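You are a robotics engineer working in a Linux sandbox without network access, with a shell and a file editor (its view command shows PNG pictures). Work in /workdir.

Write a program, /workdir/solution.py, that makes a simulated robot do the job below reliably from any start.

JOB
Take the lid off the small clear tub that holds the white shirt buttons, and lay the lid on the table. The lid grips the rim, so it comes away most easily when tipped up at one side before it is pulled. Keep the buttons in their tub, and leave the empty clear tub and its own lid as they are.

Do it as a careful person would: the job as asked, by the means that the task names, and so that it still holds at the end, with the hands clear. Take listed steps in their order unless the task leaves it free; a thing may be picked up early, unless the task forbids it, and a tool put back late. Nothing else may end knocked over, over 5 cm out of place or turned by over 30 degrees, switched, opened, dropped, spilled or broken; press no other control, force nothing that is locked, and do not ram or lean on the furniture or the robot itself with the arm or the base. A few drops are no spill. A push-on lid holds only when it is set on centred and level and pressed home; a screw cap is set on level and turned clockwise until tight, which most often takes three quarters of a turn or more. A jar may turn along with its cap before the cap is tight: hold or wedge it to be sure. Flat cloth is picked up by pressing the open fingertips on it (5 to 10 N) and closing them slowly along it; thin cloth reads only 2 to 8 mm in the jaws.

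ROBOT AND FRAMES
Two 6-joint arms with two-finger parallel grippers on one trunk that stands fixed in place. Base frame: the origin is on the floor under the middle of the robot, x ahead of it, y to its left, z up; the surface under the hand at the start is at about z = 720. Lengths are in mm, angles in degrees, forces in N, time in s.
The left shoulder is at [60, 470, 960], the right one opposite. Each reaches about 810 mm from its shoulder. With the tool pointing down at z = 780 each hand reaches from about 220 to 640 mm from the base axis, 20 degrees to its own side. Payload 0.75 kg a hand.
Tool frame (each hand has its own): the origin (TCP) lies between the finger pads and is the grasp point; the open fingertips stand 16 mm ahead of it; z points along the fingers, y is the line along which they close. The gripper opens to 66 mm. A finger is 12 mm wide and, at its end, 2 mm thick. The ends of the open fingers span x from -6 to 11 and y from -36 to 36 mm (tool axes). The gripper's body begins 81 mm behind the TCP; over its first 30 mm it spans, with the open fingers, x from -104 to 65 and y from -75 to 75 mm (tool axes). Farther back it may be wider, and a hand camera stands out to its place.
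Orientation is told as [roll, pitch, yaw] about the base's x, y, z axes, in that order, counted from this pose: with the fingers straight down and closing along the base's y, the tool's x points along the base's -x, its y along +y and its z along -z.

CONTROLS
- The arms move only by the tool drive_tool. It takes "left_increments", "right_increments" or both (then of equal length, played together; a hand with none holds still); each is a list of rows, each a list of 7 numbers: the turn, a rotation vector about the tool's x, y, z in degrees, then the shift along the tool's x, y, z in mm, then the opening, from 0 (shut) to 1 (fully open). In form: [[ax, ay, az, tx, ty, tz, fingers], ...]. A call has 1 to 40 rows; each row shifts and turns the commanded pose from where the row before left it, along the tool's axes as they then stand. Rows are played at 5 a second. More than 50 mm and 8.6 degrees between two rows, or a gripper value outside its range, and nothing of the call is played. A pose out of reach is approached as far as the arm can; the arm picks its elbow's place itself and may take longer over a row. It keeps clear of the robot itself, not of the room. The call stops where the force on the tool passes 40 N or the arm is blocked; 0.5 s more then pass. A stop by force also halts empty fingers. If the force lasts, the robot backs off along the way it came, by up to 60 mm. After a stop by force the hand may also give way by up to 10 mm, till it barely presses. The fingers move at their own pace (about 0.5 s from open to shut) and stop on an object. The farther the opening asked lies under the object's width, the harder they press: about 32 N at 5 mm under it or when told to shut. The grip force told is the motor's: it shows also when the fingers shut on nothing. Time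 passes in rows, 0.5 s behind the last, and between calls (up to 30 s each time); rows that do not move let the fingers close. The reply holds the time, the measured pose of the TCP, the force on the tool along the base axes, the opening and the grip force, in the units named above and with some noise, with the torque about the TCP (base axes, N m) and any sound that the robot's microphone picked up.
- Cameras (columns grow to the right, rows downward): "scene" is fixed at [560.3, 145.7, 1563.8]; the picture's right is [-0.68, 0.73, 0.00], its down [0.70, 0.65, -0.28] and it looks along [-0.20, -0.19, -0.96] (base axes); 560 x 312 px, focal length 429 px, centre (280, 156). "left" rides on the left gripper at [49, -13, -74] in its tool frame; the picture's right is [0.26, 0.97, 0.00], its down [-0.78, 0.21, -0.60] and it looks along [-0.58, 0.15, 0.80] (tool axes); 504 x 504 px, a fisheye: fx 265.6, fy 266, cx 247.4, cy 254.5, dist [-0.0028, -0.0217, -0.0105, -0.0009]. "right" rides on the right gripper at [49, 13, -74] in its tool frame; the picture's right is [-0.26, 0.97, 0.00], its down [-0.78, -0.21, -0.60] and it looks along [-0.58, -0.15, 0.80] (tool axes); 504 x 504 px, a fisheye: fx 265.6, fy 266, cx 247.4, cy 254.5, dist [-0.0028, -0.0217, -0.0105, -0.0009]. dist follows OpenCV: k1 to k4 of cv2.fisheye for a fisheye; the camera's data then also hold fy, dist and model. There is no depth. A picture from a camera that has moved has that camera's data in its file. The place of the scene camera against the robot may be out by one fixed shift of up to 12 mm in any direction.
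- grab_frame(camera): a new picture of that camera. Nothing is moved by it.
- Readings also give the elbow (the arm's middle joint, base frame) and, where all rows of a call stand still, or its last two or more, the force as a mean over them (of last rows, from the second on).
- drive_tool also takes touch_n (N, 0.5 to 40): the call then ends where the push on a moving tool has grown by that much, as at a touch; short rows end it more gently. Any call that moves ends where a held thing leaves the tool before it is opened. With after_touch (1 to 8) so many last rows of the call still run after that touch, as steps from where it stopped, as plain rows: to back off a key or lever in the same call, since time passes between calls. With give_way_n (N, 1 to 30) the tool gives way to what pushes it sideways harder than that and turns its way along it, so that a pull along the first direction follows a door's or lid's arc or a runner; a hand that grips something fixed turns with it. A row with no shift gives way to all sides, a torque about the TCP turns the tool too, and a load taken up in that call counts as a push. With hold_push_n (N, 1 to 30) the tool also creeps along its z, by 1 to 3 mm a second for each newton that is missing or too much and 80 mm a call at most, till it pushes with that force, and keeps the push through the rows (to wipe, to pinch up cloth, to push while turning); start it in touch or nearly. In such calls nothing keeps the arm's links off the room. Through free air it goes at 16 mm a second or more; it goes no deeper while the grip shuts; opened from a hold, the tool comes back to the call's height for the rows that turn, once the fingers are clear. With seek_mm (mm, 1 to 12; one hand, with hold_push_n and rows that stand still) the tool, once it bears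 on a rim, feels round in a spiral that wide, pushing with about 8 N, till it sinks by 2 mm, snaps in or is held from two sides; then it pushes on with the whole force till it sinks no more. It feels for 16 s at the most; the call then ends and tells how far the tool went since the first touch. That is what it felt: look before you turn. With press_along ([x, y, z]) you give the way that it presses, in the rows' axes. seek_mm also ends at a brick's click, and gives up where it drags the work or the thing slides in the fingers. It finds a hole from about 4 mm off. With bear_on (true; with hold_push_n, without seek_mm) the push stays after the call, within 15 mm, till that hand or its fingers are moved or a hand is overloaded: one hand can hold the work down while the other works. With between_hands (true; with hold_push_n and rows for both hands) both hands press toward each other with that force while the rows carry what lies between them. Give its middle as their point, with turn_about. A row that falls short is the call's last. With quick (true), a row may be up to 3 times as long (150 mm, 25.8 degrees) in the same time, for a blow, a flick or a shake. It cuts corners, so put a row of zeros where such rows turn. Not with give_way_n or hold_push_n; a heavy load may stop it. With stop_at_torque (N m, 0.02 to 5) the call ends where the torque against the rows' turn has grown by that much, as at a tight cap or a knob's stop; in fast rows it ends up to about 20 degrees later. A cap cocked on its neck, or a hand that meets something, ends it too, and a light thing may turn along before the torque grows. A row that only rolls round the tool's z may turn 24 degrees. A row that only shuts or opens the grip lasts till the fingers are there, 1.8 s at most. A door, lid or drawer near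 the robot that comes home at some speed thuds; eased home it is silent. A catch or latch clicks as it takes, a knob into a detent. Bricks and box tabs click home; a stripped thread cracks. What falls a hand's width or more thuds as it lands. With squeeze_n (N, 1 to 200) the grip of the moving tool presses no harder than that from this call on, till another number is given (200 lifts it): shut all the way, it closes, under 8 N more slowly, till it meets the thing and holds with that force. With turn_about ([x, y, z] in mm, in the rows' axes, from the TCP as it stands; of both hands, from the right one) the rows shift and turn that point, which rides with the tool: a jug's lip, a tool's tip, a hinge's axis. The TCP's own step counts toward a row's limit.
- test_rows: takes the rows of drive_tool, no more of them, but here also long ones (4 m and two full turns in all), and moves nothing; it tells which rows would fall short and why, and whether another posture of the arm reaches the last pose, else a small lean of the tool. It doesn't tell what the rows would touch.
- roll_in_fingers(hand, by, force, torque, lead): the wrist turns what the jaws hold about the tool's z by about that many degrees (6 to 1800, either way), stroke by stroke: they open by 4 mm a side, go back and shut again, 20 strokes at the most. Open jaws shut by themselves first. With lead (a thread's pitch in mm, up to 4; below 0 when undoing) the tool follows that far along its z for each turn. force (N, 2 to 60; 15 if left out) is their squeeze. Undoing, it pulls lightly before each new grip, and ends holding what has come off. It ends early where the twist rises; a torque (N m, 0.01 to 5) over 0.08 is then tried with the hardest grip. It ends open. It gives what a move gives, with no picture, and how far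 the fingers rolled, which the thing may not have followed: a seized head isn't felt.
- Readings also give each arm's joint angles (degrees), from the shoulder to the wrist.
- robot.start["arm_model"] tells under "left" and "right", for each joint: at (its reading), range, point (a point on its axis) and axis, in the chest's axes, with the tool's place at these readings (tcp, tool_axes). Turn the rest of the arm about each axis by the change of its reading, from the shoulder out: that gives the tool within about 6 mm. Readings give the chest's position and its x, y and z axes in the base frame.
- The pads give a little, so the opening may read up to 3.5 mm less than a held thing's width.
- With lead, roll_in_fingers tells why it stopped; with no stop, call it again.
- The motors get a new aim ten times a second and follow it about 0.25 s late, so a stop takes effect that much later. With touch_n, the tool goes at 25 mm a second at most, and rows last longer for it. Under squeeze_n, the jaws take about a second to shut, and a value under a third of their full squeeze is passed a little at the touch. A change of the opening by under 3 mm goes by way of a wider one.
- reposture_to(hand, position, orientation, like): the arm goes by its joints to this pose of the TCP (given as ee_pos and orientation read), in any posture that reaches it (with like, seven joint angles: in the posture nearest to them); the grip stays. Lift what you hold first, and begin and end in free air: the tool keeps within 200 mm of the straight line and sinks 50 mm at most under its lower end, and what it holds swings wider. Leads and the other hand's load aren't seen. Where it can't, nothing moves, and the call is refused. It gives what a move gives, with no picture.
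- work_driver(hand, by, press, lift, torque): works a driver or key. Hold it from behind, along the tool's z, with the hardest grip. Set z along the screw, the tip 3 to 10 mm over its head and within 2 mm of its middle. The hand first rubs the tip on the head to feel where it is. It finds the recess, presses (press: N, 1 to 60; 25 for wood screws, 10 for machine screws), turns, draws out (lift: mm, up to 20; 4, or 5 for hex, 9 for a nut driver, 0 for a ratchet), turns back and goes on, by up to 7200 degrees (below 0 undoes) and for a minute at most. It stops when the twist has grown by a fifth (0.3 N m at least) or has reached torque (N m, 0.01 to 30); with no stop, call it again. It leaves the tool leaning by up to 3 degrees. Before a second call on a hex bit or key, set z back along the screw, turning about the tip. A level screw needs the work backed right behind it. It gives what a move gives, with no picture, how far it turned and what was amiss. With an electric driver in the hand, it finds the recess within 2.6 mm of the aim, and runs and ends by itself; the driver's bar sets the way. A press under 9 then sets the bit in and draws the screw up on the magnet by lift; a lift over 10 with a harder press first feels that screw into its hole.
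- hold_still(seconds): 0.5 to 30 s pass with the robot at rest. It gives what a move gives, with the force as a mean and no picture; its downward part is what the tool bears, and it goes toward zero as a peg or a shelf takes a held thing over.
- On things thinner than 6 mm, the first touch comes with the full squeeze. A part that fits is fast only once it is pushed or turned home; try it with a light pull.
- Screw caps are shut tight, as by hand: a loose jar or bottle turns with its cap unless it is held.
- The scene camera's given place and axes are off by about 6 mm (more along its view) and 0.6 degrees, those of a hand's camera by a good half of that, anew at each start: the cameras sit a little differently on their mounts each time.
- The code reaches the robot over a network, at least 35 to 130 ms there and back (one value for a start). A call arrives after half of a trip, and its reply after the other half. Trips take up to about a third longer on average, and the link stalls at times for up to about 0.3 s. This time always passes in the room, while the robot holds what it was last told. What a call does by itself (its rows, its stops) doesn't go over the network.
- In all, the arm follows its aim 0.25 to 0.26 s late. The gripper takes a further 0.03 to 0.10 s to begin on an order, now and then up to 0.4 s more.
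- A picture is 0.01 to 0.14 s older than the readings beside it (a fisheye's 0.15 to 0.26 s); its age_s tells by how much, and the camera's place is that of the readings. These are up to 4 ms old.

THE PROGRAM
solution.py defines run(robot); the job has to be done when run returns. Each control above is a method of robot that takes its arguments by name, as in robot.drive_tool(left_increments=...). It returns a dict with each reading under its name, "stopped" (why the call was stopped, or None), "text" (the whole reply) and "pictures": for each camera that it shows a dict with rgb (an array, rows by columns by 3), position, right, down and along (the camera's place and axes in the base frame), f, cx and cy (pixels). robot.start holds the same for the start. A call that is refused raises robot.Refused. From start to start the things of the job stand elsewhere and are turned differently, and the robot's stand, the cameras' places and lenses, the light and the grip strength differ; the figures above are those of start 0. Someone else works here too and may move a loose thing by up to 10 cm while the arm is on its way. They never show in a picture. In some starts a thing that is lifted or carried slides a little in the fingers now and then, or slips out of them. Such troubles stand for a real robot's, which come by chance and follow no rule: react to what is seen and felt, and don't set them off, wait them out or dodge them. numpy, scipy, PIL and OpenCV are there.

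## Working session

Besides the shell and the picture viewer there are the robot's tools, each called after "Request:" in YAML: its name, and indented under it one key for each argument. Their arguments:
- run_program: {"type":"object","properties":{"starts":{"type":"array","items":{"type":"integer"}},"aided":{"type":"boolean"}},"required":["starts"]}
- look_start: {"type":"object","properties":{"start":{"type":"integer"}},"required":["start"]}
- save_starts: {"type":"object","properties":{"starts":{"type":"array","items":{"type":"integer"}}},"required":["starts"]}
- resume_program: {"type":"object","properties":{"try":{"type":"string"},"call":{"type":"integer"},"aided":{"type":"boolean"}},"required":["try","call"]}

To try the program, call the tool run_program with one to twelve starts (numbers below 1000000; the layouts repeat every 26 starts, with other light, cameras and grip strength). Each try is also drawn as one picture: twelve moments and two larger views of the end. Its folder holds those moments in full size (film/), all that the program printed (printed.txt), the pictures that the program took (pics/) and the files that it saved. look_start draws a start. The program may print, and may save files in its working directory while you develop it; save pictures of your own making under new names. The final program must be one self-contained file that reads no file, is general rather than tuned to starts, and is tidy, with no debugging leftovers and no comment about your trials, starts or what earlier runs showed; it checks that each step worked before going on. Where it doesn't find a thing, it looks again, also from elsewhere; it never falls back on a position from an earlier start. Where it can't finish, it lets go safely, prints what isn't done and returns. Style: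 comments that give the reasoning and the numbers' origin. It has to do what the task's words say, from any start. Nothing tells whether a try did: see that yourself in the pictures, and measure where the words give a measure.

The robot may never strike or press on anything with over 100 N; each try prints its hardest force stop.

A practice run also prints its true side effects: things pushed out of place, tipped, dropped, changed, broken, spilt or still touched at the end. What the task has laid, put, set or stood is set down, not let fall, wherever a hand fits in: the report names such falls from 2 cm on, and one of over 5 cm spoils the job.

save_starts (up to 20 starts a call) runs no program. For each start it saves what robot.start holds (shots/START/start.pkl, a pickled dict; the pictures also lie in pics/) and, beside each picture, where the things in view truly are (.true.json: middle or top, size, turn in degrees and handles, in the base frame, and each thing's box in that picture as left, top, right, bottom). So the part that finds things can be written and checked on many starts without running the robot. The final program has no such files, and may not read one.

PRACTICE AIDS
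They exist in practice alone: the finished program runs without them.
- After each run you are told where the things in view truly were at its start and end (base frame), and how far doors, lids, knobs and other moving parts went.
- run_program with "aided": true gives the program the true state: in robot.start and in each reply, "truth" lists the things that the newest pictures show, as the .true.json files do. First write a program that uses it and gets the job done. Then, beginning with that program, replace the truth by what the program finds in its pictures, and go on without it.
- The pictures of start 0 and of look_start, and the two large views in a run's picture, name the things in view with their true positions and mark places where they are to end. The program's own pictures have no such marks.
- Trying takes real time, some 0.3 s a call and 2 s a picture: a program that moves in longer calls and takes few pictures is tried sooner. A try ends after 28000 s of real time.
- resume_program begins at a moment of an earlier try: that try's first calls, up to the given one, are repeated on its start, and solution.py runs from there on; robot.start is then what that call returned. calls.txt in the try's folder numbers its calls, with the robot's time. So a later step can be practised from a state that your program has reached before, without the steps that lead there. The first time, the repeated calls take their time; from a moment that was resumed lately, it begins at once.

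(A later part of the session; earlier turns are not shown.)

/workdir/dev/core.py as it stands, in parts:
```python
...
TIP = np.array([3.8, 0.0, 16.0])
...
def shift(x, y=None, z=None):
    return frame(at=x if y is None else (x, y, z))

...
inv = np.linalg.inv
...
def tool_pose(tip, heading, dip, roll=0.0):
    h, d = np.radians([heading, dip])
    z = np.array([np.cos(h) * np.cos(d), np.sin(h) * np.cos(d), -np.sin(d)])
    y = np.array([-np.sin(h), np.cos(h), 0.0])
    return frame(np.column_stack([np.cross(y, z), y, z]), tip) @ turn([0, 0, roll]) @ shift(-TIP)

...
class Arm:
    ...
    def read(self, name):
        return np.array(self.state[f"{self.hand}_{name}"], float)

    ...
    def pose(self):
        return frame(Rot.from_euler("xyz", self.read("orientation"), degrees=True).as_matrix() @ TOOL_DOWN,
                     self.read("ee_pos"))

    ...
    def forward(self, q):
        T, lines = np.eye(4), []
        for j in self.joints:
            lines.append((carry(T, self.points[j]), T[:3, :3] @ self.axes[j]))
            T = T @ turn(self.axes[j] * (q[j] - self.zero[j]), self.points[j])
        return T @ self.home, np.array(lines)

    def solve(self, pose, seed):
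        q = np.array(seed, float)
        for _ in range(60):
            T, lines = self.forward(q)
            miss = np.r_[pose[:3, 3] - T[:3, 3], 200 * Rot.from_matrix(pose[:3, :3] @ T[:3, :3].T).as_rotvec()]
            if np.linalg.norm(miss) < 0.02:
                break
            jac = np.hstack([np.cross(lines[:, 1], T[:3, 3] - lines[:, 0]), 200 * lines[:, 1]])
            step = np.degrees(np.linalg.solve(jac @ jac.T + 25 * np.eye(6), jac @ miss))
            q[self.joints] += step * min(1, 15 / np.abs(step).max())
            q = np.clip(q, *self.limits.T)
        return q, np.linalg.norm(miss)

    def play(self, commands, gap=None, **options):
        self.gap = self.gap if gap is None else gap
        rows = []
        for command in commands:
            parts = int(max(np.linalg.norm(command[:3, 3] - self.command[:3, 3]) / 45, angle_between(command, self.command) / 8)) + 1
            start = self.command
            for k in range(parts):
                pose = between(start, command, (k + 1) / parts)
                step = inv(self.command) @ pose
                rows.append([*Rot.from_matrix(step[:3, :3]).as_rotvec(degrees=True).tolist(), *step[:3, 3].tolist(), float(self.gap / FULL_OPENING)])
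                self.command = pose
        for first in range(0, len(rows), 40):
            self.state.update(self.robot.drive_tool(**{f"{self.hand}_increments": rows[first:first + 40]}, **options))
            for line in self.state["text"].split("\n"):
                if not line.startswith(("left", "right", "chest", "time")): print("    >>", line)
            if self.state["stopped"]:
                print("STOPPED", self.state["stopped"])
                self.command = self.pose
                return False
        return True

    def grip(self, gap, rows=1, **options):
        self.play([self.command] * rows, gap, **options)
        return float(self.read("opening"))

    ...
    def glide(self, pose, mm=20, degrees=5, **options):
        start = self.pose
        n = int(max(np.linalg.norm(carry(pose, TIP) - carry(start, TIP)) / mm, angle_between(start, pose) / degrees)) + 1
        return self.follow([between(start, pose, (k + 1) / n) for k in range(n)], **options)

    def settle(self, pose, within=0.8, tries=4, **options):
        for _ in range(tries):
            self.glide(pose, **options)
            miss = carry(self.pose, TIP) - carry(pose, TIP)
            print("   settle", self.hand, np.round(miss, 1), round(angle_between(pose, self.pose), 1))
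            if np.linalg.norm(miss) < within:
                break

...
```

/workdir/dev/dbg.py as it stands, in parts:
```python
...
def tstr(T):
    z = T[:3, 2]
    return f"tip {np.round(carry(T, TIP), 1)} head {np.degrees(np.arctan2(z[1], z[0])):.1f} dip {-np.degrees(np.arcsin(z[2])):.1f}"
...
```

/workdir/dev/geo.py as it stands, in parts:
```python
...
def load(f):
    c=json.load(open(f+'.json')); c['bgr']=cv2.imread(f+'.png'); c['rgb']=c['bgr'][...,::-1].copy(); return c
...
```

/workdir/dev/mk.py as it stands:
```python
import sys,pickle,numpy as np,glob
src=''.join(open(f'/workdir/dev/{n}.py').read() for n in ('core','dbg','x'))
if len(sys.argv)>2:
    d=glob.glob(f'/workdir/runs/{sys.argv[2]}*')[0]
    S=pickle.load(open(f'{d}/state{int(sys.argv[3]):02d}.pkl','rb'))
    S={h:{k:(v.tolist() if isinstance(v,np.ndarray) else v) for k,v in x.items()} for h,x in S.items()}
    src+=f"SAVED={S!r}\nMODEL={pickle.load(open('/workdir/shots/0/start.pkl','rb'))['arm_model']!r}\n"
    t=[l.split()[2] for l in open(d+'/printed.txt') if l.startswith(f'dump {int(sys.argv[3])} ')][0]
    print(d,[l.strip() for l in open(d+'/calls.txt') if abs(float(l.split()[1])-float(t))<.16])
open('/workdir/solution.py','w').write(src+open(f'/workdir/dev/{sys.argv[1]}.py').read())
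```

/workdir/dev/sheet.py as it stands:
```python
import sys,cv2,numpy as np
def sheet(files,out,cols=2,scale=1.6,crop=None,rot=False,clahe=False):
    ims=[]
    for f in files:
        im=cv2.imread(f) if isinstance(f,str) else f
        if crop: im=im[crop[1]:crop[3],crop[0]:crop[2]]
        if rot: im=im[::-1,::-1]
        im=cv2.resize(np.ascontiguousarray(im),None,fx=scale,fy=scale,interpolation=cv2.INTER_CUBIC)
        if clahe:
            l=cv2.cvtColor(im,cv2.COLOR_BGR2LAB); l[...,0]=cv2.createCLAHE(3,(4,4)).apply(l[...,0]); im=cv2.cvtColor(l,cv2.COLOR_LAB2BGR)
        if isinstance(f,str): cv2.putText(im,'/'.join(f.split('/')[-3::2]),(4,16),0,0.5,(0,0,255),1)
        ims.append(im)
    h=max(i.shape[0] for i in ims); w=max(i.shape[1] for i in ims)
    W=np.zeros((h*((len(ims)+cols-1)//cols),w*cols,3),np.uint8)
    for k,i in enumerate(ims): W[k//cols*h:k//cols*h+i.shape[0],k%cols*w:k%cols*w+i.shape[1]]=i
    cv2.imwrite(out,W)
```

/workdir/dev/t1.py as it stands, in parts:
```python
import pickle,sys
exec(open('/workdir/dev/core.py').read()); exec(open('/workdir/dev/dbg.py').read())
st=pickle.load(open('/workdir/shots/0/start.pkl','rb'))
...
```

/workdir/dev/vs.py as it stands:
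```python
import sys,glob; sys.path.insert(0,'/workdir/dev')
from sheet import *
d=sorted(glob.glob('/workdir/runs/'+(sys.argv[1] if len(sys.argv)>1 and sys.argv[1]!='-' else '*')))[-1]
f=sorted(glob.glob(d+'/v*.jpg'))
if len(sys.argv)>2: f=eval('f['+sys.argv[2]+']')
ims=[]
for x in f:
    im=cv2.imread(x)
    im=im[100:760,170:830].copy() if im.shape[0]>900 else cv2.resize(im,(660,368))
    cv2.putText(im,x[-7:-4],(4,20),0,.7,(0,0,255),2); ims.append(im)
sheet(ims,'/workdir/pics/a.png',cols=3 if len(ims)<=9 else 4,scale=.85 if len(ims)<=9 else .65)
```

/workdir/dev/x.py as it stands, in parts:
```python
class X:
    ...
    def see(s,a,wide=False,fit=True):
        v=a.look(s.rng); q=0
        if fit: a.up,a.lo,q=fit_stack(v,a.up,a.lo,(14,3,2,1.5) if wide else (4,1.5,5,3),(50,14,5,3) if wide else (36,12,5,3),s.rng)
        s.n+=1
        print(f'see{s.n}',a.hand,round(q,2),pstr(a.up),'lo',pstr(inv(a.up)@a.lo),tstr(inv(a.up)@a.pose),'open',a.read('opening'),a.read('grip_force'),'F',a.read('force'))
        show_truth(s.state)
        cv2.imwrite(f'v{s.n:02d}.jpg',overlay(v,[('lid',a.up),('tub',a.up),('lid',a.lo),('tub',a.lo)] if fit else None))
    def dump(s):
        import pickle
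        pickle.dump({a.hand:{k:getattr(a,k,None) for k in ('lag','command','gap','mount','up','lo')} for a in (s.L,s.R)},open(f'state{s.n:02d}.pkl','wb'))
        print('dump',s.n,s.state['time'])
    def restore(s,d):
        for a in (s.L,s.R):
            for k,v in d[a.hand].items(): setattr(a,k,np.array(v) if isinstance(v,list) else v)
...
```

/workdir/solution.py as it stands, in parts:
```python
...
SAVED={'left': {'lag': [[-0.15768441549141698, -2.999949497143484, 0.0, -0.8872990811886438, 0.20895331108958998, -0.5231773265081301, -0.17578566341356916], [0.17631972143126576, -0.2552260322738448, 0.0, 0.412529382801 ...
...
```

Request:
resume_program:
  try: "runs/006_start0"
  call: 16
  aided: true

```text
start 0: the program ran to its end; ended at 52 s after 23 calls; force stops 0; side effects: shirt button tub tipped; shirt button tipped; shirt button tipped; shirt button tipped; shirt button tipped; shirt button tipped; picture: runs/009_start0/film.png
truly, at the start (base frame, mm): shirt button tub middle [560.0, 79.0, 782.0], turned 0.0 degrees; white table top [570.0, 165.0, 720.0], turned -90.0 degrees; shirt button tub lid middle [560.0, 79.0, 801.0], turned 0.0 degrees; 12.5 mm flower button middle [506.0, 403.0, 730.0], turned 52.0 degrees; 15 mm domed button middle [486.0, 411.0, 727.0], turned -26.0 degrees; 15 mm domed button middle [499.0, 412.0, 729.0], turned 84.0 degrees; 12.5 mm button middle [508.0, 415.0, 730.0], turned -54.0 degrees; 15 mm button middle [498.0, 424.0, 730.0], turned 48.0 degrees; 10 mm button middle [486.0, 430.0, 728.0], turned -159.0 degrees; 15 mm flower button middle [515.0, 426.0, 730.0], turned 102.0 degrees; 12.5 mm flower button middle [486.0, 442.0, 728.0], turned -63.0 degrees; sorting tub lid middle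 [590.0, 80.0, 758.0], turned -90.0 degrees; 15 mm flower button middle [519.0, 437.0, 733.0], turned -81.0 degrees; 12.5 mm flower button middle [495.0, 440.0, 726.0], turned 36.0 degrees; mixed button tub middle [543.0, 433.0, 745.0], turned -93.0 degrees; 12.5 mm domed button middle [504.0, 446.0, 730.0], turned 135.0 degrees
truly, at the end (base frame, mm): shirt button tub middle [464.0, 33.0, 757.0], turned 22.0 degrees; white table top [570.0, 165.0, 720.0], turned -90.0 degrees; sorting tub lid middle [586.0, 71.0, 758.0], turned -92.0 degrees; sorting tub middle [588.0, 73.0, 740.0], turned -91.0 degrees; 11 mm shirt button middle [477.0, 9.0, 725.0], turned 78.0 degrees; shirt button tub lid middle [447.0, 26.0, 762.0], turned 22.0 degrees; 11 mm shirt button middle [468.0, 29.0, 726.0], turned -64.0 degrees; 11 mm shirt button middle [465.0, 42.0, 729.0], turned 72.0 degrees; 11 mm shirt button middle [462.0, 49.0, 729.0], turned 126.0 degrees; 11 mm shirt button middle [462.0, 56.0, 729.0], turned 123.0 degrees; 11 mm shirt button middle [458.0, 68.0, 729.0], turned 106.0 degrees; 11 mm shirt button middle [455.0, 66.0, 729.0], turned -46.0 degrees; 11 mm shirt button middle [451.0, 66.0, 729.0], turned -88.0 degrees; mixed button tub middle [543.0, 433.0, 745.0], turned -93.0 degrees; mixed button tub lid middle [547.0, 437.0, 723.0], turned -93.0 degrees; floral offcut middle [873.0, 197.0, 721.0], its own corners [[889.0, 463.0, 720.0], [669.0, 377.0, 720.0], [765.0, 52.0, 727.0], [1026.0, 119.0, 720.0]], 66% lying open
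g tub [590, 80, 740] y-90 t0 | sorting tub lid [590, 80, 758] y-90 t0
   settle right [-1.  -0.7 -2.2] 0.7
   settle right [-0.3  0.4 -1.6] 0.2
   settle right [-1.1 -0.1 -1.4] 0.2
see3 right 0.4 [545.7  86.3 773.4] [2.8 1.3 1.4] lo [ 30.4   0.1 -42. ] [ 0.   0.  89.6] tip [ -1.5 -50.5  34.7] head 64.1 dip 14.7 open 40.0 0.1 F [ 14.7  12.4 -12.4]
      T: tub [560, 80, 782] y0 t0 | tub lid [560, 80, 801] y0 t0 | sorting tub [590, 80, 740] y-90 t0 | sorting tub lid [590, 80, 758] y-90 t0
   settle left [ 1.8 -0.3 -0. ] 0.6
   settle left [ 1.9 -1.1  0.4] 0.5
   settle left [-1.9 -0.1 -0.3] 0.4
see4 left 0.39 [553.9  79.3 749.6] [3.4 2.9 3.1] lo [ 30.3   0.6 -42. ] [ 0.   0.  88.9] tip [-1.4 52.   6.4] head -90.2 dip 30.2 open 66.1 0.0 F [ 18.3  -6.  -12.7]
      T: tub [560, 80, 782] y0 t0 | tub lid [560, 80, 801] y0 t0 | sorting tub [590, 80, 740] y-90 t0 | sorting tub lid [590, 80, 758] y-90 t0
dump 4 40.2
see5 left 0.41 [554.5  77.9 749.9] [3.2 2.9 2.2] lo [ 29.8   1.5 -42. ] [ 0.   0.  90.2] tip [-0.7 46.9  5.9] head -89.4 dip 30.4 open 66.1 0.1 F [-17.6   8.4   8.1]
      T: tub [560, 78, 782] y-1 t0 | tub lid [560, 78, 801] y-1 t0 | sorting tub [590, 80, 740] y-90 t0 | sorting tub lid [590, 80, 758] y-90 t0
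see6 left 0.39 [555.6  74.5 749.9] [3.  2.9 1.9] lo [ 29.5   3.2 -42. ] [ 0.   0.  90.1] tip [-0.3 45.2  4.7] head -89.7 dip 30.3 open 66.1 0.0 F [-18.   10.7   7.2]
      T: tub [562, 75, 782] y0 t0 | tub lid [562, 75, 801] y0 t0 | sorting tub [591, 79, 740] y-90 t0 | sorting tub lid [591, 78, 758] y-90 t0
see7 right 0.42 [546.9  81.6 773.7] [2.7 1.5 2.5] lo [ 30.1   2.4 -42. ] [ 0.   0.  88.3] tip [ -1.9 -48.5  35.4] head 62.7 dip 14.6 open 40.1 1.2 F [ 8.6  4.5 -9.2]
      T: tub [562, 75, 782] y0 t0 | tub lid [562, 75, 801] y0 t0 | sorting tub [591, 79, 740] y-90 t0 | sorting tub lid [591, 78, 758] y-90 t0
dump 7 46.3
see8 left 0.45 [547.5  69.9 749.8] [ 3.3  2.7 -1.1] lo [ 33.6   2.6 -42. ] [ 0.   0.  92.4] tip [ 1.1 42.8  4.2] head -87.6 dip 30.0 open 0.0 25.0 F [-7.2  4.4  4.3]
      T: tub [464, 33, 757] y22 t74 | tub lid [447, 26, 762] y22 t74 | sorting tub [588, 73, 740] y-92 t0 | sorting tub lid [586, 71, 758] y-92 t0
see9 right 0.26 [546.   81.1 772.3] [2.9 1.5 2.7] lo [ 27.9  -1.9 -42. ] [ 0.   0.  86.3] tip [ -2.6 -46.8  37.3] head 62.6 dip 14.9 open 40.0 0.1 F [ 6.   4.6 -7.7]
      T: tub [464, 33, 757] y22 t74 | tub lid [447, 26, 762] y22 t74 | sorting tub [588, 73, 740] y-91 t0 | sorting tub lid [586, 71, 758] y-92 t0
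dump 9 50.8
```

```bash
cd /workdir && python3 dev/vs.py - 2:8
```

```text
(no output)
```

View /workdir/pics/a.png

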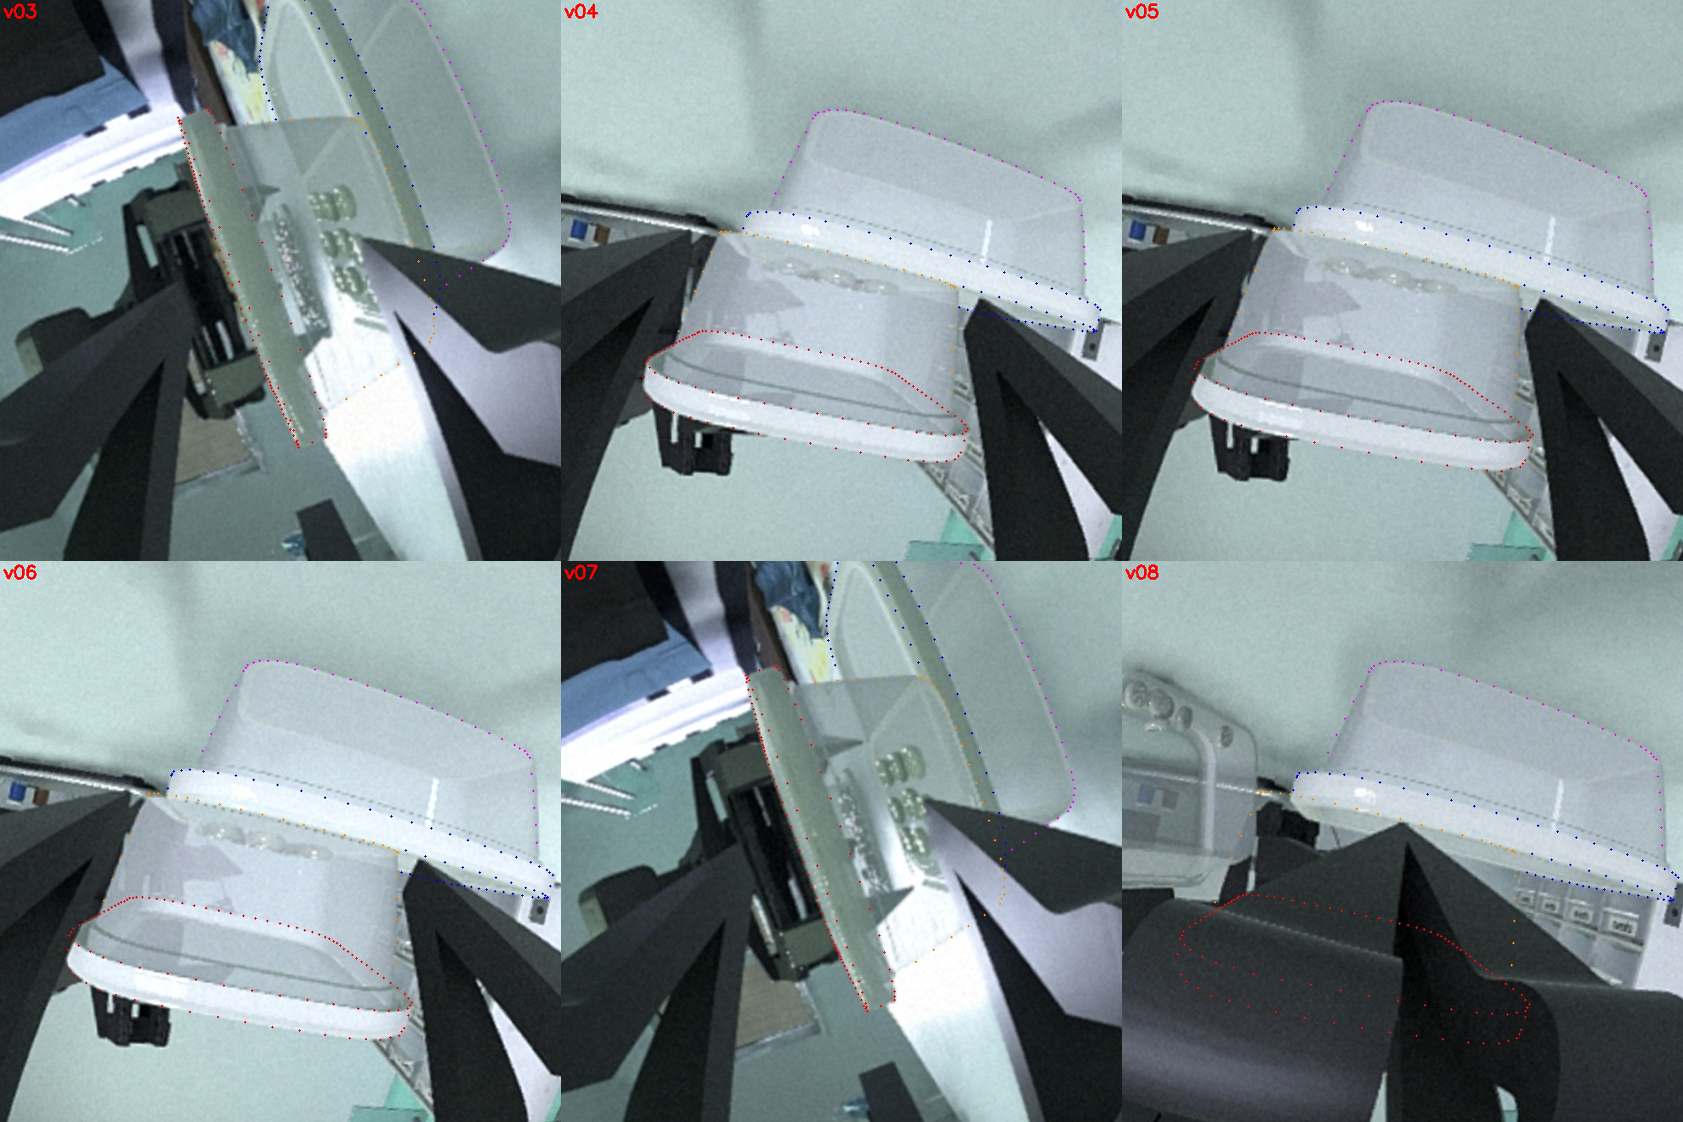

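```bash
cd /workdir && cat > dev/e7.py <<'EOF'
def run(robot):
    x=X(robot); L,R=x.L,x.R; x.restore(SAVED)
    L.glide(L.up@tool_pose([10,90,70],-90,50))
    L.settle(L.up@tool_pose([15,30,65],-90,60),tries=1); x.see(L)
    R.grip(26)
    R.settle(R.up@tool_pose([-70,-25,40],20,15,-90),tries=2); x.see(R)
    R.settle(R.up@tool_pose([-48,-12,40],20,15,-90),mm=4,tries=2); x.see(R)
    R.settle(R.up@tool_pose([-38,-8,42],20,15,-90),mm=3,tries=3); x.see(R)
    L.settle(L.up@tool_pose([15,0,54],-90,60),mm=5,tries=2); x.see(L); L.grip(4); x.dump()
    L.glide(L.up@tool_pose([15,0,43],-90,60),mm=3,learn=False); x.see(L,fit=False)
    for k in range(3):
        L.play([shift(0,0,-3*(i+1))@L.command for i in range(4)]); print(tstr(inv(L.up)@L.pose),L.read('force'))
    x.see(R); x.dump()
    R.glide(shift(0,0,8)@R.pose,mm=3,learn=False); x.see(R,fit=False)
    for k in range(3):
        R.play([shift(0,0,2*(i+1))@R.command for i in range(3)]); x.see(R,fit=False); print(tstr(inv(L.up)@L.pose),L.read('force'))
    x.dump()
EOF
python3 dev/mk.py e7 006 4
```

```text
/workdir/runs/006_start0 ['7 13.9 s drive_tool', '8 14.0 s grab_frame']
```

Request:
resume_program:
  try: "runs/006_start0"
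  call: 8
  aided: true

```text
start 0: the program ran to its end; ended at 50 s after 32 calls; force stops 0; side effects: shirt button tub/cap is still touched; picture: runs/010_start0/film.png
truly, at the start (base frame, mm): shirt button tub middle [560.0, 79.0, 782.0], turned 0.0 degrees; white table top [570.0, 165.0, 720.0], turned -90.0 degrees; shirt button tub lid middle [560.0, 79.0, 801.0], turned 0.0 degrees; 12.5 mm flower button middle [506.0, 403.0, 730.0], turned 52.0 degrees; 15 mm domed button middle [486.0, 411.0, 727.0], turned -26.0 degrees; 15 mm domed button middle [499.0, 412.0, 729.0], turned 84.0 degrees; 12.5 mm button middle [508.0, 415.0, 730.0], turned -54.0 degrees; 15 mm button middle [498.0, 424.0, 730.0], turned 48.0 degrees; 10 mm button middle [486.0, 430.0, 728.0], turned -159.0 degrees; 15 mm flower button middle [515.0, 426.0, 730.0], turned 102.0 degrees; 12.5 mm flower button middle [486.0, 442.0, 728.0], turned -63.0 degrees; sorting tub lid middle [590.0, 80.0, 758.0], turned -90.0 degrees; 15 mm flower button middle [519.0, 437.0, 733.0], turned -81.0 degrees; 12.5 mm flower button middle [495.0, 440.0, 726.0], turned 36.0 degrees; mixed button tub middle [543.0, 433.0, 745.0], turned -93.0 degrees; 12.5 mm domed button middle [504.0, 446.0, 730.0], turned 135.0 degrees
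truly, at the end (base frame, mm): shirt button tub middle [568.0, 74.0, 781.0], turned 1.0 degrees; white table top [570.0, 165.0, 720.0], turned -90.0 degrees; shirt button tub lid middle [568.0, 74.0, 800.0], turned 1.0 degrees; 11 mm shirt button middle [581.0, 74.0, 765.0], turned 42.0 degrees; 11 mm shirt button middle [584.0, 89.0, 765.0], turned 83.0 degrees; 11 mm shirt button middle [568.0, 72.0, 765.0], turned 59.0 degrees; 11 mm shirt button middle [569.0, 92.0, 765.0], turned 51.0 degrees; 11 mm shirt button middle [580.0, 57.0, 765.0], turned 42.0 degrees; 11 mm shirt button middle [565.0, 59.0, 765.0], turned 75.0 degrees; sorting tub lid middle [595.0, 77.0, 758.0], turned -90.0 degrees; 11 mm shirt button middle [555.0, 77.0, 765.0], turned -7.0 degrees; 11 mm shirt button middle [556.0, 93.0, 765.0], turned -5.0 degrees; 11 mm shirt button middle [552.0, 58.0, 765.0], turned -3.0 degrees; sorting tub middle [595.0, 77.0, 740.0], turned -90.0 degrees; floral offcut middle [873.0, 197.0, 721.0], its own corners [[889.0, 463.0, 720.0], [669.0, 377.0, 720.0], [765.0, 52.0, 727.0], [1026.0, 119.0, 720.0]], 66% lying open; scale middle [383.0, -260.0, 729.0], turned -87.0 degrees
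2. ] [ 0.   0.  89.7] tip [16.8 -1.2 47.2] head -90.5 dip 61.2 open 66.1 0.1 F [ 33.  -19.7  -5.4]
      T: tub [560, 79, 782] y0 t0 | tub lid [560, 79, 801] y0 t0 | sorting tub [590, 80, 740] y-90 t0 | sorting tub lid [590, 80, 758] y-90 t0
dump 5 37.5
see6 left 0 [559.3  74.8 758.9] [ 1.1 -0.1  4.5] lo [ 29.9   0.7 -42. ] [ 0.   0.  89.7] tip [15.2 -1.1 44.8] head -89.7 dip 59.8 open 4.3 0.0 F [ 31.9 -19.   -4.4]
      T: tub [560, 79, 782] y0 t0 | tub lid [560, 79, 801] y0 t0 | sorting tub [590, 80, 740] y-90 t0 | sorting tub lid [590, 80, 758] y-90 t0
tip [17.5 -1.9 44.9] head -88.2 dip 59.2 [16.5 -9.6  0.7]
tip [19.8 -4.1 44. ] head -86.9 dip 58.2 [ 25.6 -13.6   5.7]
tip [22.1 -5.7 44.2] head -85.7 dip 57.6 [ 9.  -5.9  8.7]
see7 right 0.34 [563.4  70.  769.3] [ 2.1 -0.2 -0.7] lo [ 30.4   4.4 -42. ] [ 0.   0.  88.9] tip [-46.8  -3.3  42.6] head 18.3 dip 14.6 open 25.9 0.1 F [ 6.2 11.4 -8.8]
      T: tub [567, 75, 781] y1 t0 | tub lid [568, 75, 800] y1 t0 | sorting tub [595, 77, 740] y-90 t0 | sorting tub lid [595, 77, 758] y-90 t0
dump 7 43.3
see8 right 0 [563.4  70.  769.3] [ 2.1 -0.2 -0.7] lo [ 30.4   4.4 -42. ] [ 0.   0.  88.9] tip [-47.1  -4.4  49.2] head 18.1 dip 14.9 open 25.9 0.1 F [ 11.   21.6 -12.2]
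      T: tub [568, 74, 781] y1 t0 | tub lid [568, 75, 800] y1 t0 | sorting tub [595, 77, 740] y-90 t0 | sorting tub lid [595, 77, 758] y-90 t0
see9 right 0 [563.4  70.  769.3] [ 2.1 -0.2 -0.7] lo [ 30.4   4.4 -42. ] [ 0.   0.  88.9] tip [-46.8  -4.1  54.7] head 18.0 dip 14.9 open 25.9 0.1 F [ 10.   17.8 -12. ]
      T: tub [568, 74, 781] y1 t0 | tub lid [568, 74, 800] y1 t0 | sorting tub [595, 77, 740] y-90 t0 | sorting tub lid [595, 77, 758] y-90 t0
tip [22.5 -6.  44.1] head -85.5 dip 57.4 [ 5.8 -2.3  8.4]
see10 right 0 [563.4  70.  769.3] [ 2.1 -0.2 -0.7] lo [ 30.4   4.4 -42. ] [ 0.   0.  88.9] tip [-46.7  -3.3  61.2] head 18.0 dip 14.9 open 25.9 0.1 F [ 12.3  20.9 -12.3]
      T: tub [568, 74, 781] y1 t0 | tub lid [568, 74, 800] y1 t0 | sorting tub [595, 77, 740] y-90 t0 | sorting tub lid [595, 77, 758] y-90 t0
tip [22.5 -6.  44. ] head -85.5 dip 57.4 [ 5.  -2.9  9.3]
see11 right 0 [563.4  70.  769.3] [ 2.1 -0.2 -0.7] lo [ 30.4   4.4 -42. ] [ 0.   0.  88.9] tip [-46.8  -3.   66. ] head 18.0 dip 15.0 open 25.9 0.2 F [  8.3  14.8 -10.5]
      T: tub [568, 74, 781] y1 t0 | tub lid [568, 74, 800] y1 t0 | sorting tub [595, 77, 740] y-90 t0 | sorting tub lid [595, 77, 758] y-90 t0
tip [22.5 -6.  44. ] head -85.5 dip 57.4 [ 4.8 -2.5  8.7]
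dump 11 50.0
```

```bash
cd /workdir && cat > dev/pp <<'EOF'
#!/bin/bash
d=$(ls -d /workdir/runs/${1:-}* | tail -1)
grep -v '^   settle' $d/printed.txt | sed -e 's/ lo \[[^]]*\] \[[^]]*\]//' -e 's/sorting tub/S/g' -e 's/  */ /g' | cut -c1-220
EOF
chmod +x dev/pp; dev/pp; python3 dev/vs.py - 4:13
```

```text
see1 left 0.42 [562. 77.3 756.4] [ 2.4 -0. 4.4] tip [11.2 31.2 52.4] head -99.0 dip 61.1 open 66.1 0.0 F [-28.9 14. 1.3]
 T: tub [560, 79, 782] y0 t0 | tub lid [560, 79, 801] y0 t0 | S [590, 80, 740] y-90 t0 | S lid [590, 80, 758] y-90 t0
see2 right 0.31 [556.4 74.9 772. ] [ 2.2 -1. -1.9] tip [-71.8 -18. 44.4] head 21.6 dip 15.6 open 25.9 0.2 F [-0.6 -2.7 -7.4]
 T: tub [560, 79, 782] y0 t0 | tub lid [560, 79, 801] y0 t0 | S [590, 80, 740] y-90 t0 | S lid [590, 80, 758] y-90 t0
see3 right 0.35 [556.1 74.6 771. ] [ 2.1 -1. -2.2] tip [-47.8 -13. 39.2] head 20.3 dip 15.1 open 25.9 0.0 F [ 10.2 21. -12.5]
 T: tub [560, 79, 782] y0 t0 | tub lid [560, 79, 801] y0 t0 | S [590, 80, 740] y-90 t0 | S lid [590, 80, 758] y-90 t0
see4 right 0.36 [555.9 74.5 769.9] [ 2. -0.7 -2. ] tip [-37.5 -9.1 41. ] head 19.5 dip 15.0 open 25.9 0.0 F [ 11.8 22.3 -13.3]
 T: tub [560, 79, 782] y0 t0 | tub lid [560, 79, 801] y0 t0 | S [590, 80, 740] y-90 t0 | S lid [590, 80, 758] y-90 t0
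see5 left 0.45 [559.3 74.8 758.9] [ 1.1 -0.1 4.5] tip [16.8 -1.2 47.2] head -90.5 dip 61.2 open 66.1 0.1 F [ 33. -19.7 -5.4]
 T: tub [560, 79, 782] y0 t0 | tub lid [560, 79, 801] y0 t0 | S [590, 80, 740] y-90 t0 | S lid [590, 80, 758] y-90 t0
dump 5 37.5
see6 left 0 [559.3 74.8 758.9] [ 1.1 -0.1 4.5] tip [15.2 -1.1 44.8] head -89.7 dip 59.8 open 4.3 0.0 F [ 31.9 -19. -4.4]
 T: tub [560, 79, 782] y0 t0 | tub lid [560, 79, 801] y0 t0 | S [590, 80, 740] y-90 t0 | S lid [590, 80, 758] y-90 t0
tip [17.5 -1.9 44.9] head -88.2 dip 59.2 [16.5 -9.6 0.7]
tip [19.8 -4.1 44. ] head -86.9 dip 58.2 [ 25.6 -13.6 5.7]
tip [22.1 -5.7 44.2] head -85.7 dip 57.6 [ 9. -5.9 8.7]
see7 right 0.34 [563.4 70. 769.3] [ 2.1 -0.2 -0.7] tip [-46.8 -3.3 42.6] head 18.3 dip 14.6 open 25.9 0.1 F [ 6.2 11.4 -8.8]
 T: tub [567, 75, 781] y1 t0 | tub lid [568, 75, 800] y1 t0 | S [595, 77, 740] y-90 t0 | S lid [595, 77, 758] y-90 t0
dump 7 43.3
see8 right 0 [563.4 70. 769.3] [ 2.1 -0.2 -0.7] tip [-47.1 -4.4 49.2] head 18.1 dip 14.9 open 25.9 0.1 F [ 11. 21.6 -12.2]
 T: tub [568, 74, 781] y1 t0 | tub lid [568, 75, 800] y1 t0 | S [595, 77, 740] y-90 t0 | S lid [595, 77, 758] y-90 t0
see9 right 0 [563.4 70. 769.3] [ 2.1 -0.2 -0.7] tip [-46.8 -4.1 54.7] head 18.0 dip 14.9 open 25.9 0.1 F [ 10. 17.8 -12. ]
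 T: tub [568, 74, 781] y1 t0 | tub lid [568, 74, 800] y1 t0 | S [595, 77, 740] y-90 t0 | S lid [595, 77, 758] y-90 t0
tip [22.5 -6. 44.1] head -85.5 dip 57.4 [ 5.8 -2.3 8.4]
see10 right 0 [563.4 70. 769.3] [ 2.1 -0.2 -0.7] tip [-46.7 -3.3 61.2] head 18.0 dip 14.9 open 25.9 0.1 F [ 12.3 20.9 -12.3]
 T: tub [568, 74, 781] y1 t0 | tub lid [568, 74, 800] y1 t0 | S [595, 77, 740] y-90 t0 | S lid [595, 77, 758] y-90 t0
tip [22.5 -6. 44. ] head -85.5 dip 57.4 [ 5. -2.9 9.3]
see11 right 0 [563.4 70. 769.3] [ 2.1 -0.2 -0.7] tip [-46.8 -3. 66. ] head 18.0 dip 15.0 open 25.9 0.2 F [ 8.3 14.8 -10.5]
 T: tub [568, 74, 781] y1 t0 | tub lid [568, 74, 800] y1 t0 | S [595, 77, 740] y-90 t0 | S lid [595, 77, 758] y-90 t0
tip [22.5 -6. 44. ] head -85.5 dip 57.4 [ 4.8 -2.5 8.7]
dump 11 50.0
```

```bash
cd /workdir && python3 - <<'EOF'
s=open('dev/core.py').read()
s=s.replace('''            for line in self.state["text"]''','''            q_ = self.angles; J_ = self.jacobian(q_); open("log.txt", "a").write(" ".join(map(str, [int(self.hand == "right"), *q_[self.joints], *(self.solve(self.command, q_)[0] - q_)[self.joints], *(J_ @ np.r_[self.read("force"), self.read("moment")])])) + "\\n")
            for line in self.state["text"]''')
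s=s.replace('''    def solve(self, pose, seed):''','''    def jacobian(self, q):
        T, lines = self.forward(q)
        return np.hstack([np.cross(lines[:, 1], T[:3, 3] - lines[:, 0]) / 1000, lines[:, 1]])

    STIFFNESS = np.array([100, 265, 227, 78, 37, 10.4])

    def push(self, force, rows=5, at=TIP, **options):
        q = self.angles
        wrench = np.r_[force, np.cross(self.pose[:3, :3] @ at / 1000, force)]
        step = np.zeros(7)
        step[self.joints] = np.degrees(self.jacobian(q) @ wrench / self.STIFFNESS) / rows
        aim = self.solve(self.command, q)[0]
        return self.play([self.forward(aim + step * (k + 1))[0] for k in range(rows)], **options)

    def solve(self, pose, seed):''')
open('dev/core.py','w').write(s)
EOF
cat > dev/e8.py <<'EOF'
def run(robot):
    x=X(robot); L,R=x.L,x.R; x.restore(SAVED)
    L.glide(L.up@tool_pose([15,0,43],-90,60),mm=3,learn=False)
    for k in range(3):
        L.push([0,0,-7]); print(tstr(inv(L.up)@L.pose),L.read('force'))
    x.see(R)
    R.settle(R.up@tool_pose([-35,-8,42],20,15,-90),mm=3,tries=3); x.see(R); x.dump()
    R.glide(R.up@tool_pose([-35,-8,49],20,15,-90),mm=2,learn=False); x.see(R,fit=False)
    for k in range(4):
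        R.push([.5,0,2.5]); x.see(R,fit=False); print(tstr(inv(L.up)@L.pose),L.read('force'))
    x.dump()
EOF
python3 dev/mk.py e8 010 5
```

```text
/workdir/runs/010_start0 ['26 37.5 s drive_tool']
```

Request:
resume_program:
  try: "runs/010_start0"
  call: 26
  aided: true

```text
start 0: the program ran to its end; ended at 58 s after 19 calls; force stops 0; side effects: shirt button tub is still touched; shirt button tub/cap is still touched; picture: runs/011_start0/film.png
truly, at the start (base frame, mm): shirt button tub middle [560.0, 79.0, 782.0], turned 0.0 degrees; white table top [570.0, 165.0, 720.0], turned -90.0 degrees; shirt button tub lid middle [560.0, 79.0, 801.0], turned 0.0 degrees; 12.5 mm flower button middle [506.0, 403.0, 730.0], turned 52.0 degrees; 15 mm domed button middle [486.0, 411.0, 727.0], turned -26.0 degrees; 15 mm domed button middle [499.0, 412.0, 729.0], turned 84.0 degrees; 12.5 mm button middle [508.0, 415.0, 730.0], turned -54.0 degrees; 15 mm button middle [498.0, 424.0, 730.0], turned 48.0 degrees; 10 mm button middle [486.0, 430.0, 728.0], turned -159.0 degrees; 15 mm flower button middle [515.0, 426.0, 730.0], turned 102.0 degrees; 12.5 mm flower button middle [486.0, 442.0, 728.0], turned -63.0 degrees; sorting tub lid middle [590.0, 80.0, 758.0], turned -90.0 degrees; 15 mm flower button middle [519.0, 437.0, 733.0], turned -81.0 degrees; 12.5 mm flower button middle [495.0, 440.0, 726.0], turned 36.0 degrees; mixed button tub middle [543.0, 433.0, 745.0], turned -93.0 degrees; 12.5 mm domed button middle [504.0, 446.0, 730.0], turned 135.0 degrees
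truly, at the end (base frame, mm): shirt button tub middle [556.0, 85.0, 786.0], turned 5.0 degrees; white table top [570.0, 165.0, 720.0], turned -90.0 degrees; shirt button tub lid middle [559.0, 86.0, 805.0], turned 5.0 degrees; 11 mm shirt button middle [569.0, 84.0, 768.0], turned 45.0 degrees; 11 mm shirt button middle [556.0, 83.0, 770.0], turned 62.0 degrees; 11 mm shirt button middle [572.0, 101.0, 767.0], turned 85.0 degrees; 11 mm shirt button middle [556.0, 104.0, 769.0], turned 55.0 degrees; 11 mm shirt button middle [538.0, 67.0, 772.0], turned -1.0 degrees; 11 mm shirt button middle [568.0, 67.0, 768.0], turned 45.0 degrees; 11 mm shirt button middle [552.0, 68.0, 770.0], turned 79.0 degrees; 11 mm shirt button middle [541.0, 88.0, 772.0], turned -3.0 degrees; 11 mm shirt button middle [541.0, 105.0, 771.0], turned -1.0 degrees; sorting tub lid middle [584.0, 87.0, 758.0], turned -86.0 degrees; sorting tub middle [584.0, 87.0, 740.0], turned -86.0 degrees; floral offcut middle [873.0, 197.0, 721.0], its own corners [[889.0, 463.0, 720.0], [669.0, 377.0, 720.0], [765.0, 52.0, 727.0], [1026.0, 119.0, 720.0]], 66% lying open; mixed button tub middle [543.0, 433.0, 745.0], turned -93.0 degrees
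o [ 35.8   1.  -42. ] [ 0.   0.  90.2] tip [-33.8 -10.6  41.8] head 19.7 dip 14.3 open 25.9 0.6 F [ 4.8 10.7 -8.2]
      T: tub [556, 83, 782] y0 t0 | tub lid [556, 83, 800] y0 t0 | sorting tub [587, 83, 740] y-90 t0 | sorting tub lid [587, 83, 758] y-90 t0
   settle right [ 0.6 -0.6  1.9] 0.8
   settle right [-0.7  0.8  0.1] 0.2
   settle right [-1.1  0.3 -0.9] 0.3
see2 right 0.34 [551.7  79.6 769. ] [ 1.9 -0.4 -1.4] lo [ 33.5  -0.5 -42. ] [ 0.   0.  89.4] tip [-38.4  -8.9  42.6] head 19.5 dip 15.5 open 25.9 0.1 F [ 10.5  22.  -12.2]
      T: tub [556, 84, 781] y0 t0 | tub lid [556, 84, 800] y0 t0 | sorting tub [586, 84, 740] y-90 t0 | sorting tub lid [586, 84, 758] y-90 t0
dump 2 48.2
see3 right 0 [551.7  79.6 769. ] [ 1.9 -0.4 -1.4] lo [ 33.5  -0.5 -42. ] [ 0.   0.  89.4] tip [-37.2  -7.6  44.9] head 20.2 dip 15.3 open 26.1 0.3 F [ 10.9  21.3 -13.9]
      T: tub [556, 84, 782] y0 t0 | tub lid [556, 84, 800] y0 t0 | sorting tub [586, 84, 740] y-90 t0 | sorting tub lid [586, 84, 758] y-90 t0
see4 right 0 [551.7  79.6 769. ] [ 1.9 -0.4 -1.4] lo [ 33.5  -0.5 -42. ] [ 0.   0.  89.4] tip [-37.1  -7.2  47.4] head 20.4 dip 15.1 open 26.6 2.3 F [  7.3  15.1 -13.2]
      T: tub [556, 85, 782] y0 t0 | tub lid [556, 85, 801] y0 t0 | sorting tub [586, 84, 740] y-90 t0 | sorting tub lid [586, 84, 758] y-90 t0
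tip [11.4  5.1 43.5] head -91.7 dip 60.3 [ 4.6 -3.2 13.7]
see5 right 0 [551.7  79.6 769. ] [ 1.9 -0.4 -1.4] lo [ 33.5  -0.5 -42. ] [ 0.   0.  89.4] tip [-36.6  -8.3  48.4] head 20.1 dip 15.0 open 26.6 2.2 F [ -2.6   1.9 -11.6]
      T: tub [556, 84, 782] y1 t1 | tub lid [556, 85, 801] y1 t1 | sorting tub [586, 84, 740] y-89 t0 | sorting tub lid [586, 85, 758] y-89 t0
tip [11.5  5.  43.8] head -91.7 dip 60.3 [ 5.9 -3.1 12.5]
see6 right 0 [551.7  79.6 769. ] [ 1.9 -0.4 -1.4] lo [ 33.5  -0.5 -42. ] [ 0.   0.  89.4] tip [-36.   -7.9  51.5] head 19.9 dip 14.4 open 26.8 3.2 F [  8.8  22.5 -18.8]
      T: tub [556, 85, 783] y2 t3 | tub lid [557, 85, 802] y2 t3 | sorting tub [585, 85, 740] y-89 t0 | sorting tub lid [585, 85, 758] y-89 t0
tip [12.7  5.5 44.5] head -91.4 dip 60.2 [ 6.3 -1.9 12.6]
see7 right 0 [551.7  79.6 769. ] [ 1.9 -0.4 -1.4] lo [ 33.5  -0.5 -42. ] [ 0.   0.  89.4] tip [-33.7  -9.6  56.3] head 19.3 dip 13.5 open 26.6 1.2 F [ -2.4   4.4 -13.2]
      T: tub [556, 85, 786] y5 t8 | tub lid [559, 86, 805] y5 t8 | sorting tub [584, 87, 740] y-86 t0 | sorting tub lid [584, 87, 758] y-86 t0
tip [14.1  6.7 45.3] head -91.0 dip 60.5 [-5.8  5.4 12. ]
dump 7 58.0
```

```bash
cd /workdir && dev/pp | head -8; python3 dev/vs.py - 1:7
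```

```text
tip [13.6 1.2 44.4] head -90.3 dip 60.0 [-7.8 4.5 -1.2]
tip [12.9 2. 44. ] head -90.8 dip 60.1 [ 15.8 -10.7 5.2]
 >> heard: snap
tip [11.9 3.7 43.6] head -91.5 dip 60.3 [14.3 -9.3 12.3]
see1 right 0.34 [549.2 77.8 770.2] [ 1.6 -0.1 -1.9] tip [-33.8 -10.6 41.8] head 19.7 dip 14.3 open 25.9 0.6 F [ 4.8 10.7 -8.2]
 T: tub [556, 83, 782] y0 t0 | tub lid [556, 83, 800] y0 t0 | S [587, 83, 740] y-90 t0 | S lid [587, 83, 758] y-90 t0
see2 right 0.34 [551.7 79.6 769. ] [ 1.9 -0.4 -1.4] tip [-38.4 -8.9 42.6] head 19.5 dip 15.5 open 25.9 0.1 F [ 10.5 22. -12.2]
 T: tub [556, 84, 781] y0 t0 | tub lid [556, 84, 800] y0 t0 | S [586, 84, 740] y-90 t0 | S lid [586, 84, 758] y-90 t0
```

```bash
cd /workdir && grep -H '>>' runs/*/printed.txt; ls runs/011_start0; tail -3 runs/011_start0/calls.txt; python3 - <<'EOF'
import numpy as np,json
np.set_printoptions(suppress=True,precision=2,linewidth=200)
d=np.loadtxt('/workdir/runs/011_start0/log.txt')
print(d[:,[0,*range(7,19)]])
for t in json.load(open('/workdir/shots/0/pics/000_scene.true.json')):
    if isinstance(t,dict) and ('shirt button tub' in t['name'] or 'sorting' in t['name']): print(t)
EOF
```

```text
runs/011_start0/printed.txt:    >> heard: snap
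calls.txt
film
film.png
log.txt
pics
printed.txt
solution.py
state02.pkl
state07.pkl
v01.jpg
v02.jpg
v03.jpg
v04.jpg
v05.jpg
v06.jpg
v07.jpg
43 56.3 s grab_frame
44 58.0 s drive_tool
45 58.1 s grab_frame
[[  0.    -0.24  -3.24   0.55   0.58  -0.53  -0.35  -2.1   -1.45  -6.45   0.22  -6.37  -0.01]
 [  0.    -0.11  -1.75   0.14   0.04  -0.03   0.11   0.51   1.6    2.11  -0.14   1.29   0.03]
 [  0.    -0.06  -0.71   0.57  -0.41   0.3    0.04  -0.81  -6.34  -6.67   0.91  -4.17  -0.03]
 [  0.     0.04   0.35   1.    -0.84   0.41   0.08  -0.96 -10.48  -8.56   1.49  -4.     0.07]
 [  1.     0.11  -3.02  -0.89   0.06   0.37  -0.32  -0.72   5.78   4.04   1.12   0.04  -0.09]
 [  1.    -0.13  -3.     0.38  -0.54   0.16   0.26   3.44   4.73  -0.78  -0.55   3.37   0.01]
 [  1.    -0.18  -2.96   0.18  -0.41  -0.27   0.17   4.04   4.86  -0.66  -0.5    3.9    0.05]
 [  1.    -0.32  -3.27   0.08  -0.37   0.07   0.05   3.14   5.99  -0.03  -0.22   3.44   0.09]
 [  1.    -0.45  -3.36  -0.4   -0.27  -0.53  -0.03   2.82   6.79   1.53   0.29   3.4    0.12]
 [  1.    -0.59  -3.63  -0.77  -0.62  -0.8   -0.05   2.5    7.91   4.45   1.03   2.13  -0.  ]
 [  1.    -0.78  -3.98  -0.88  -0.47  -0.91  -0.59   5.34   9.71   2.2    0.36   5.15   0.2 ]
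 [  1.    -0.87  -4.24  -1.07  -0.32  -0.56  -0.48   3.48   8.9    4.78   1.28   2.89   0.1 ]]
```

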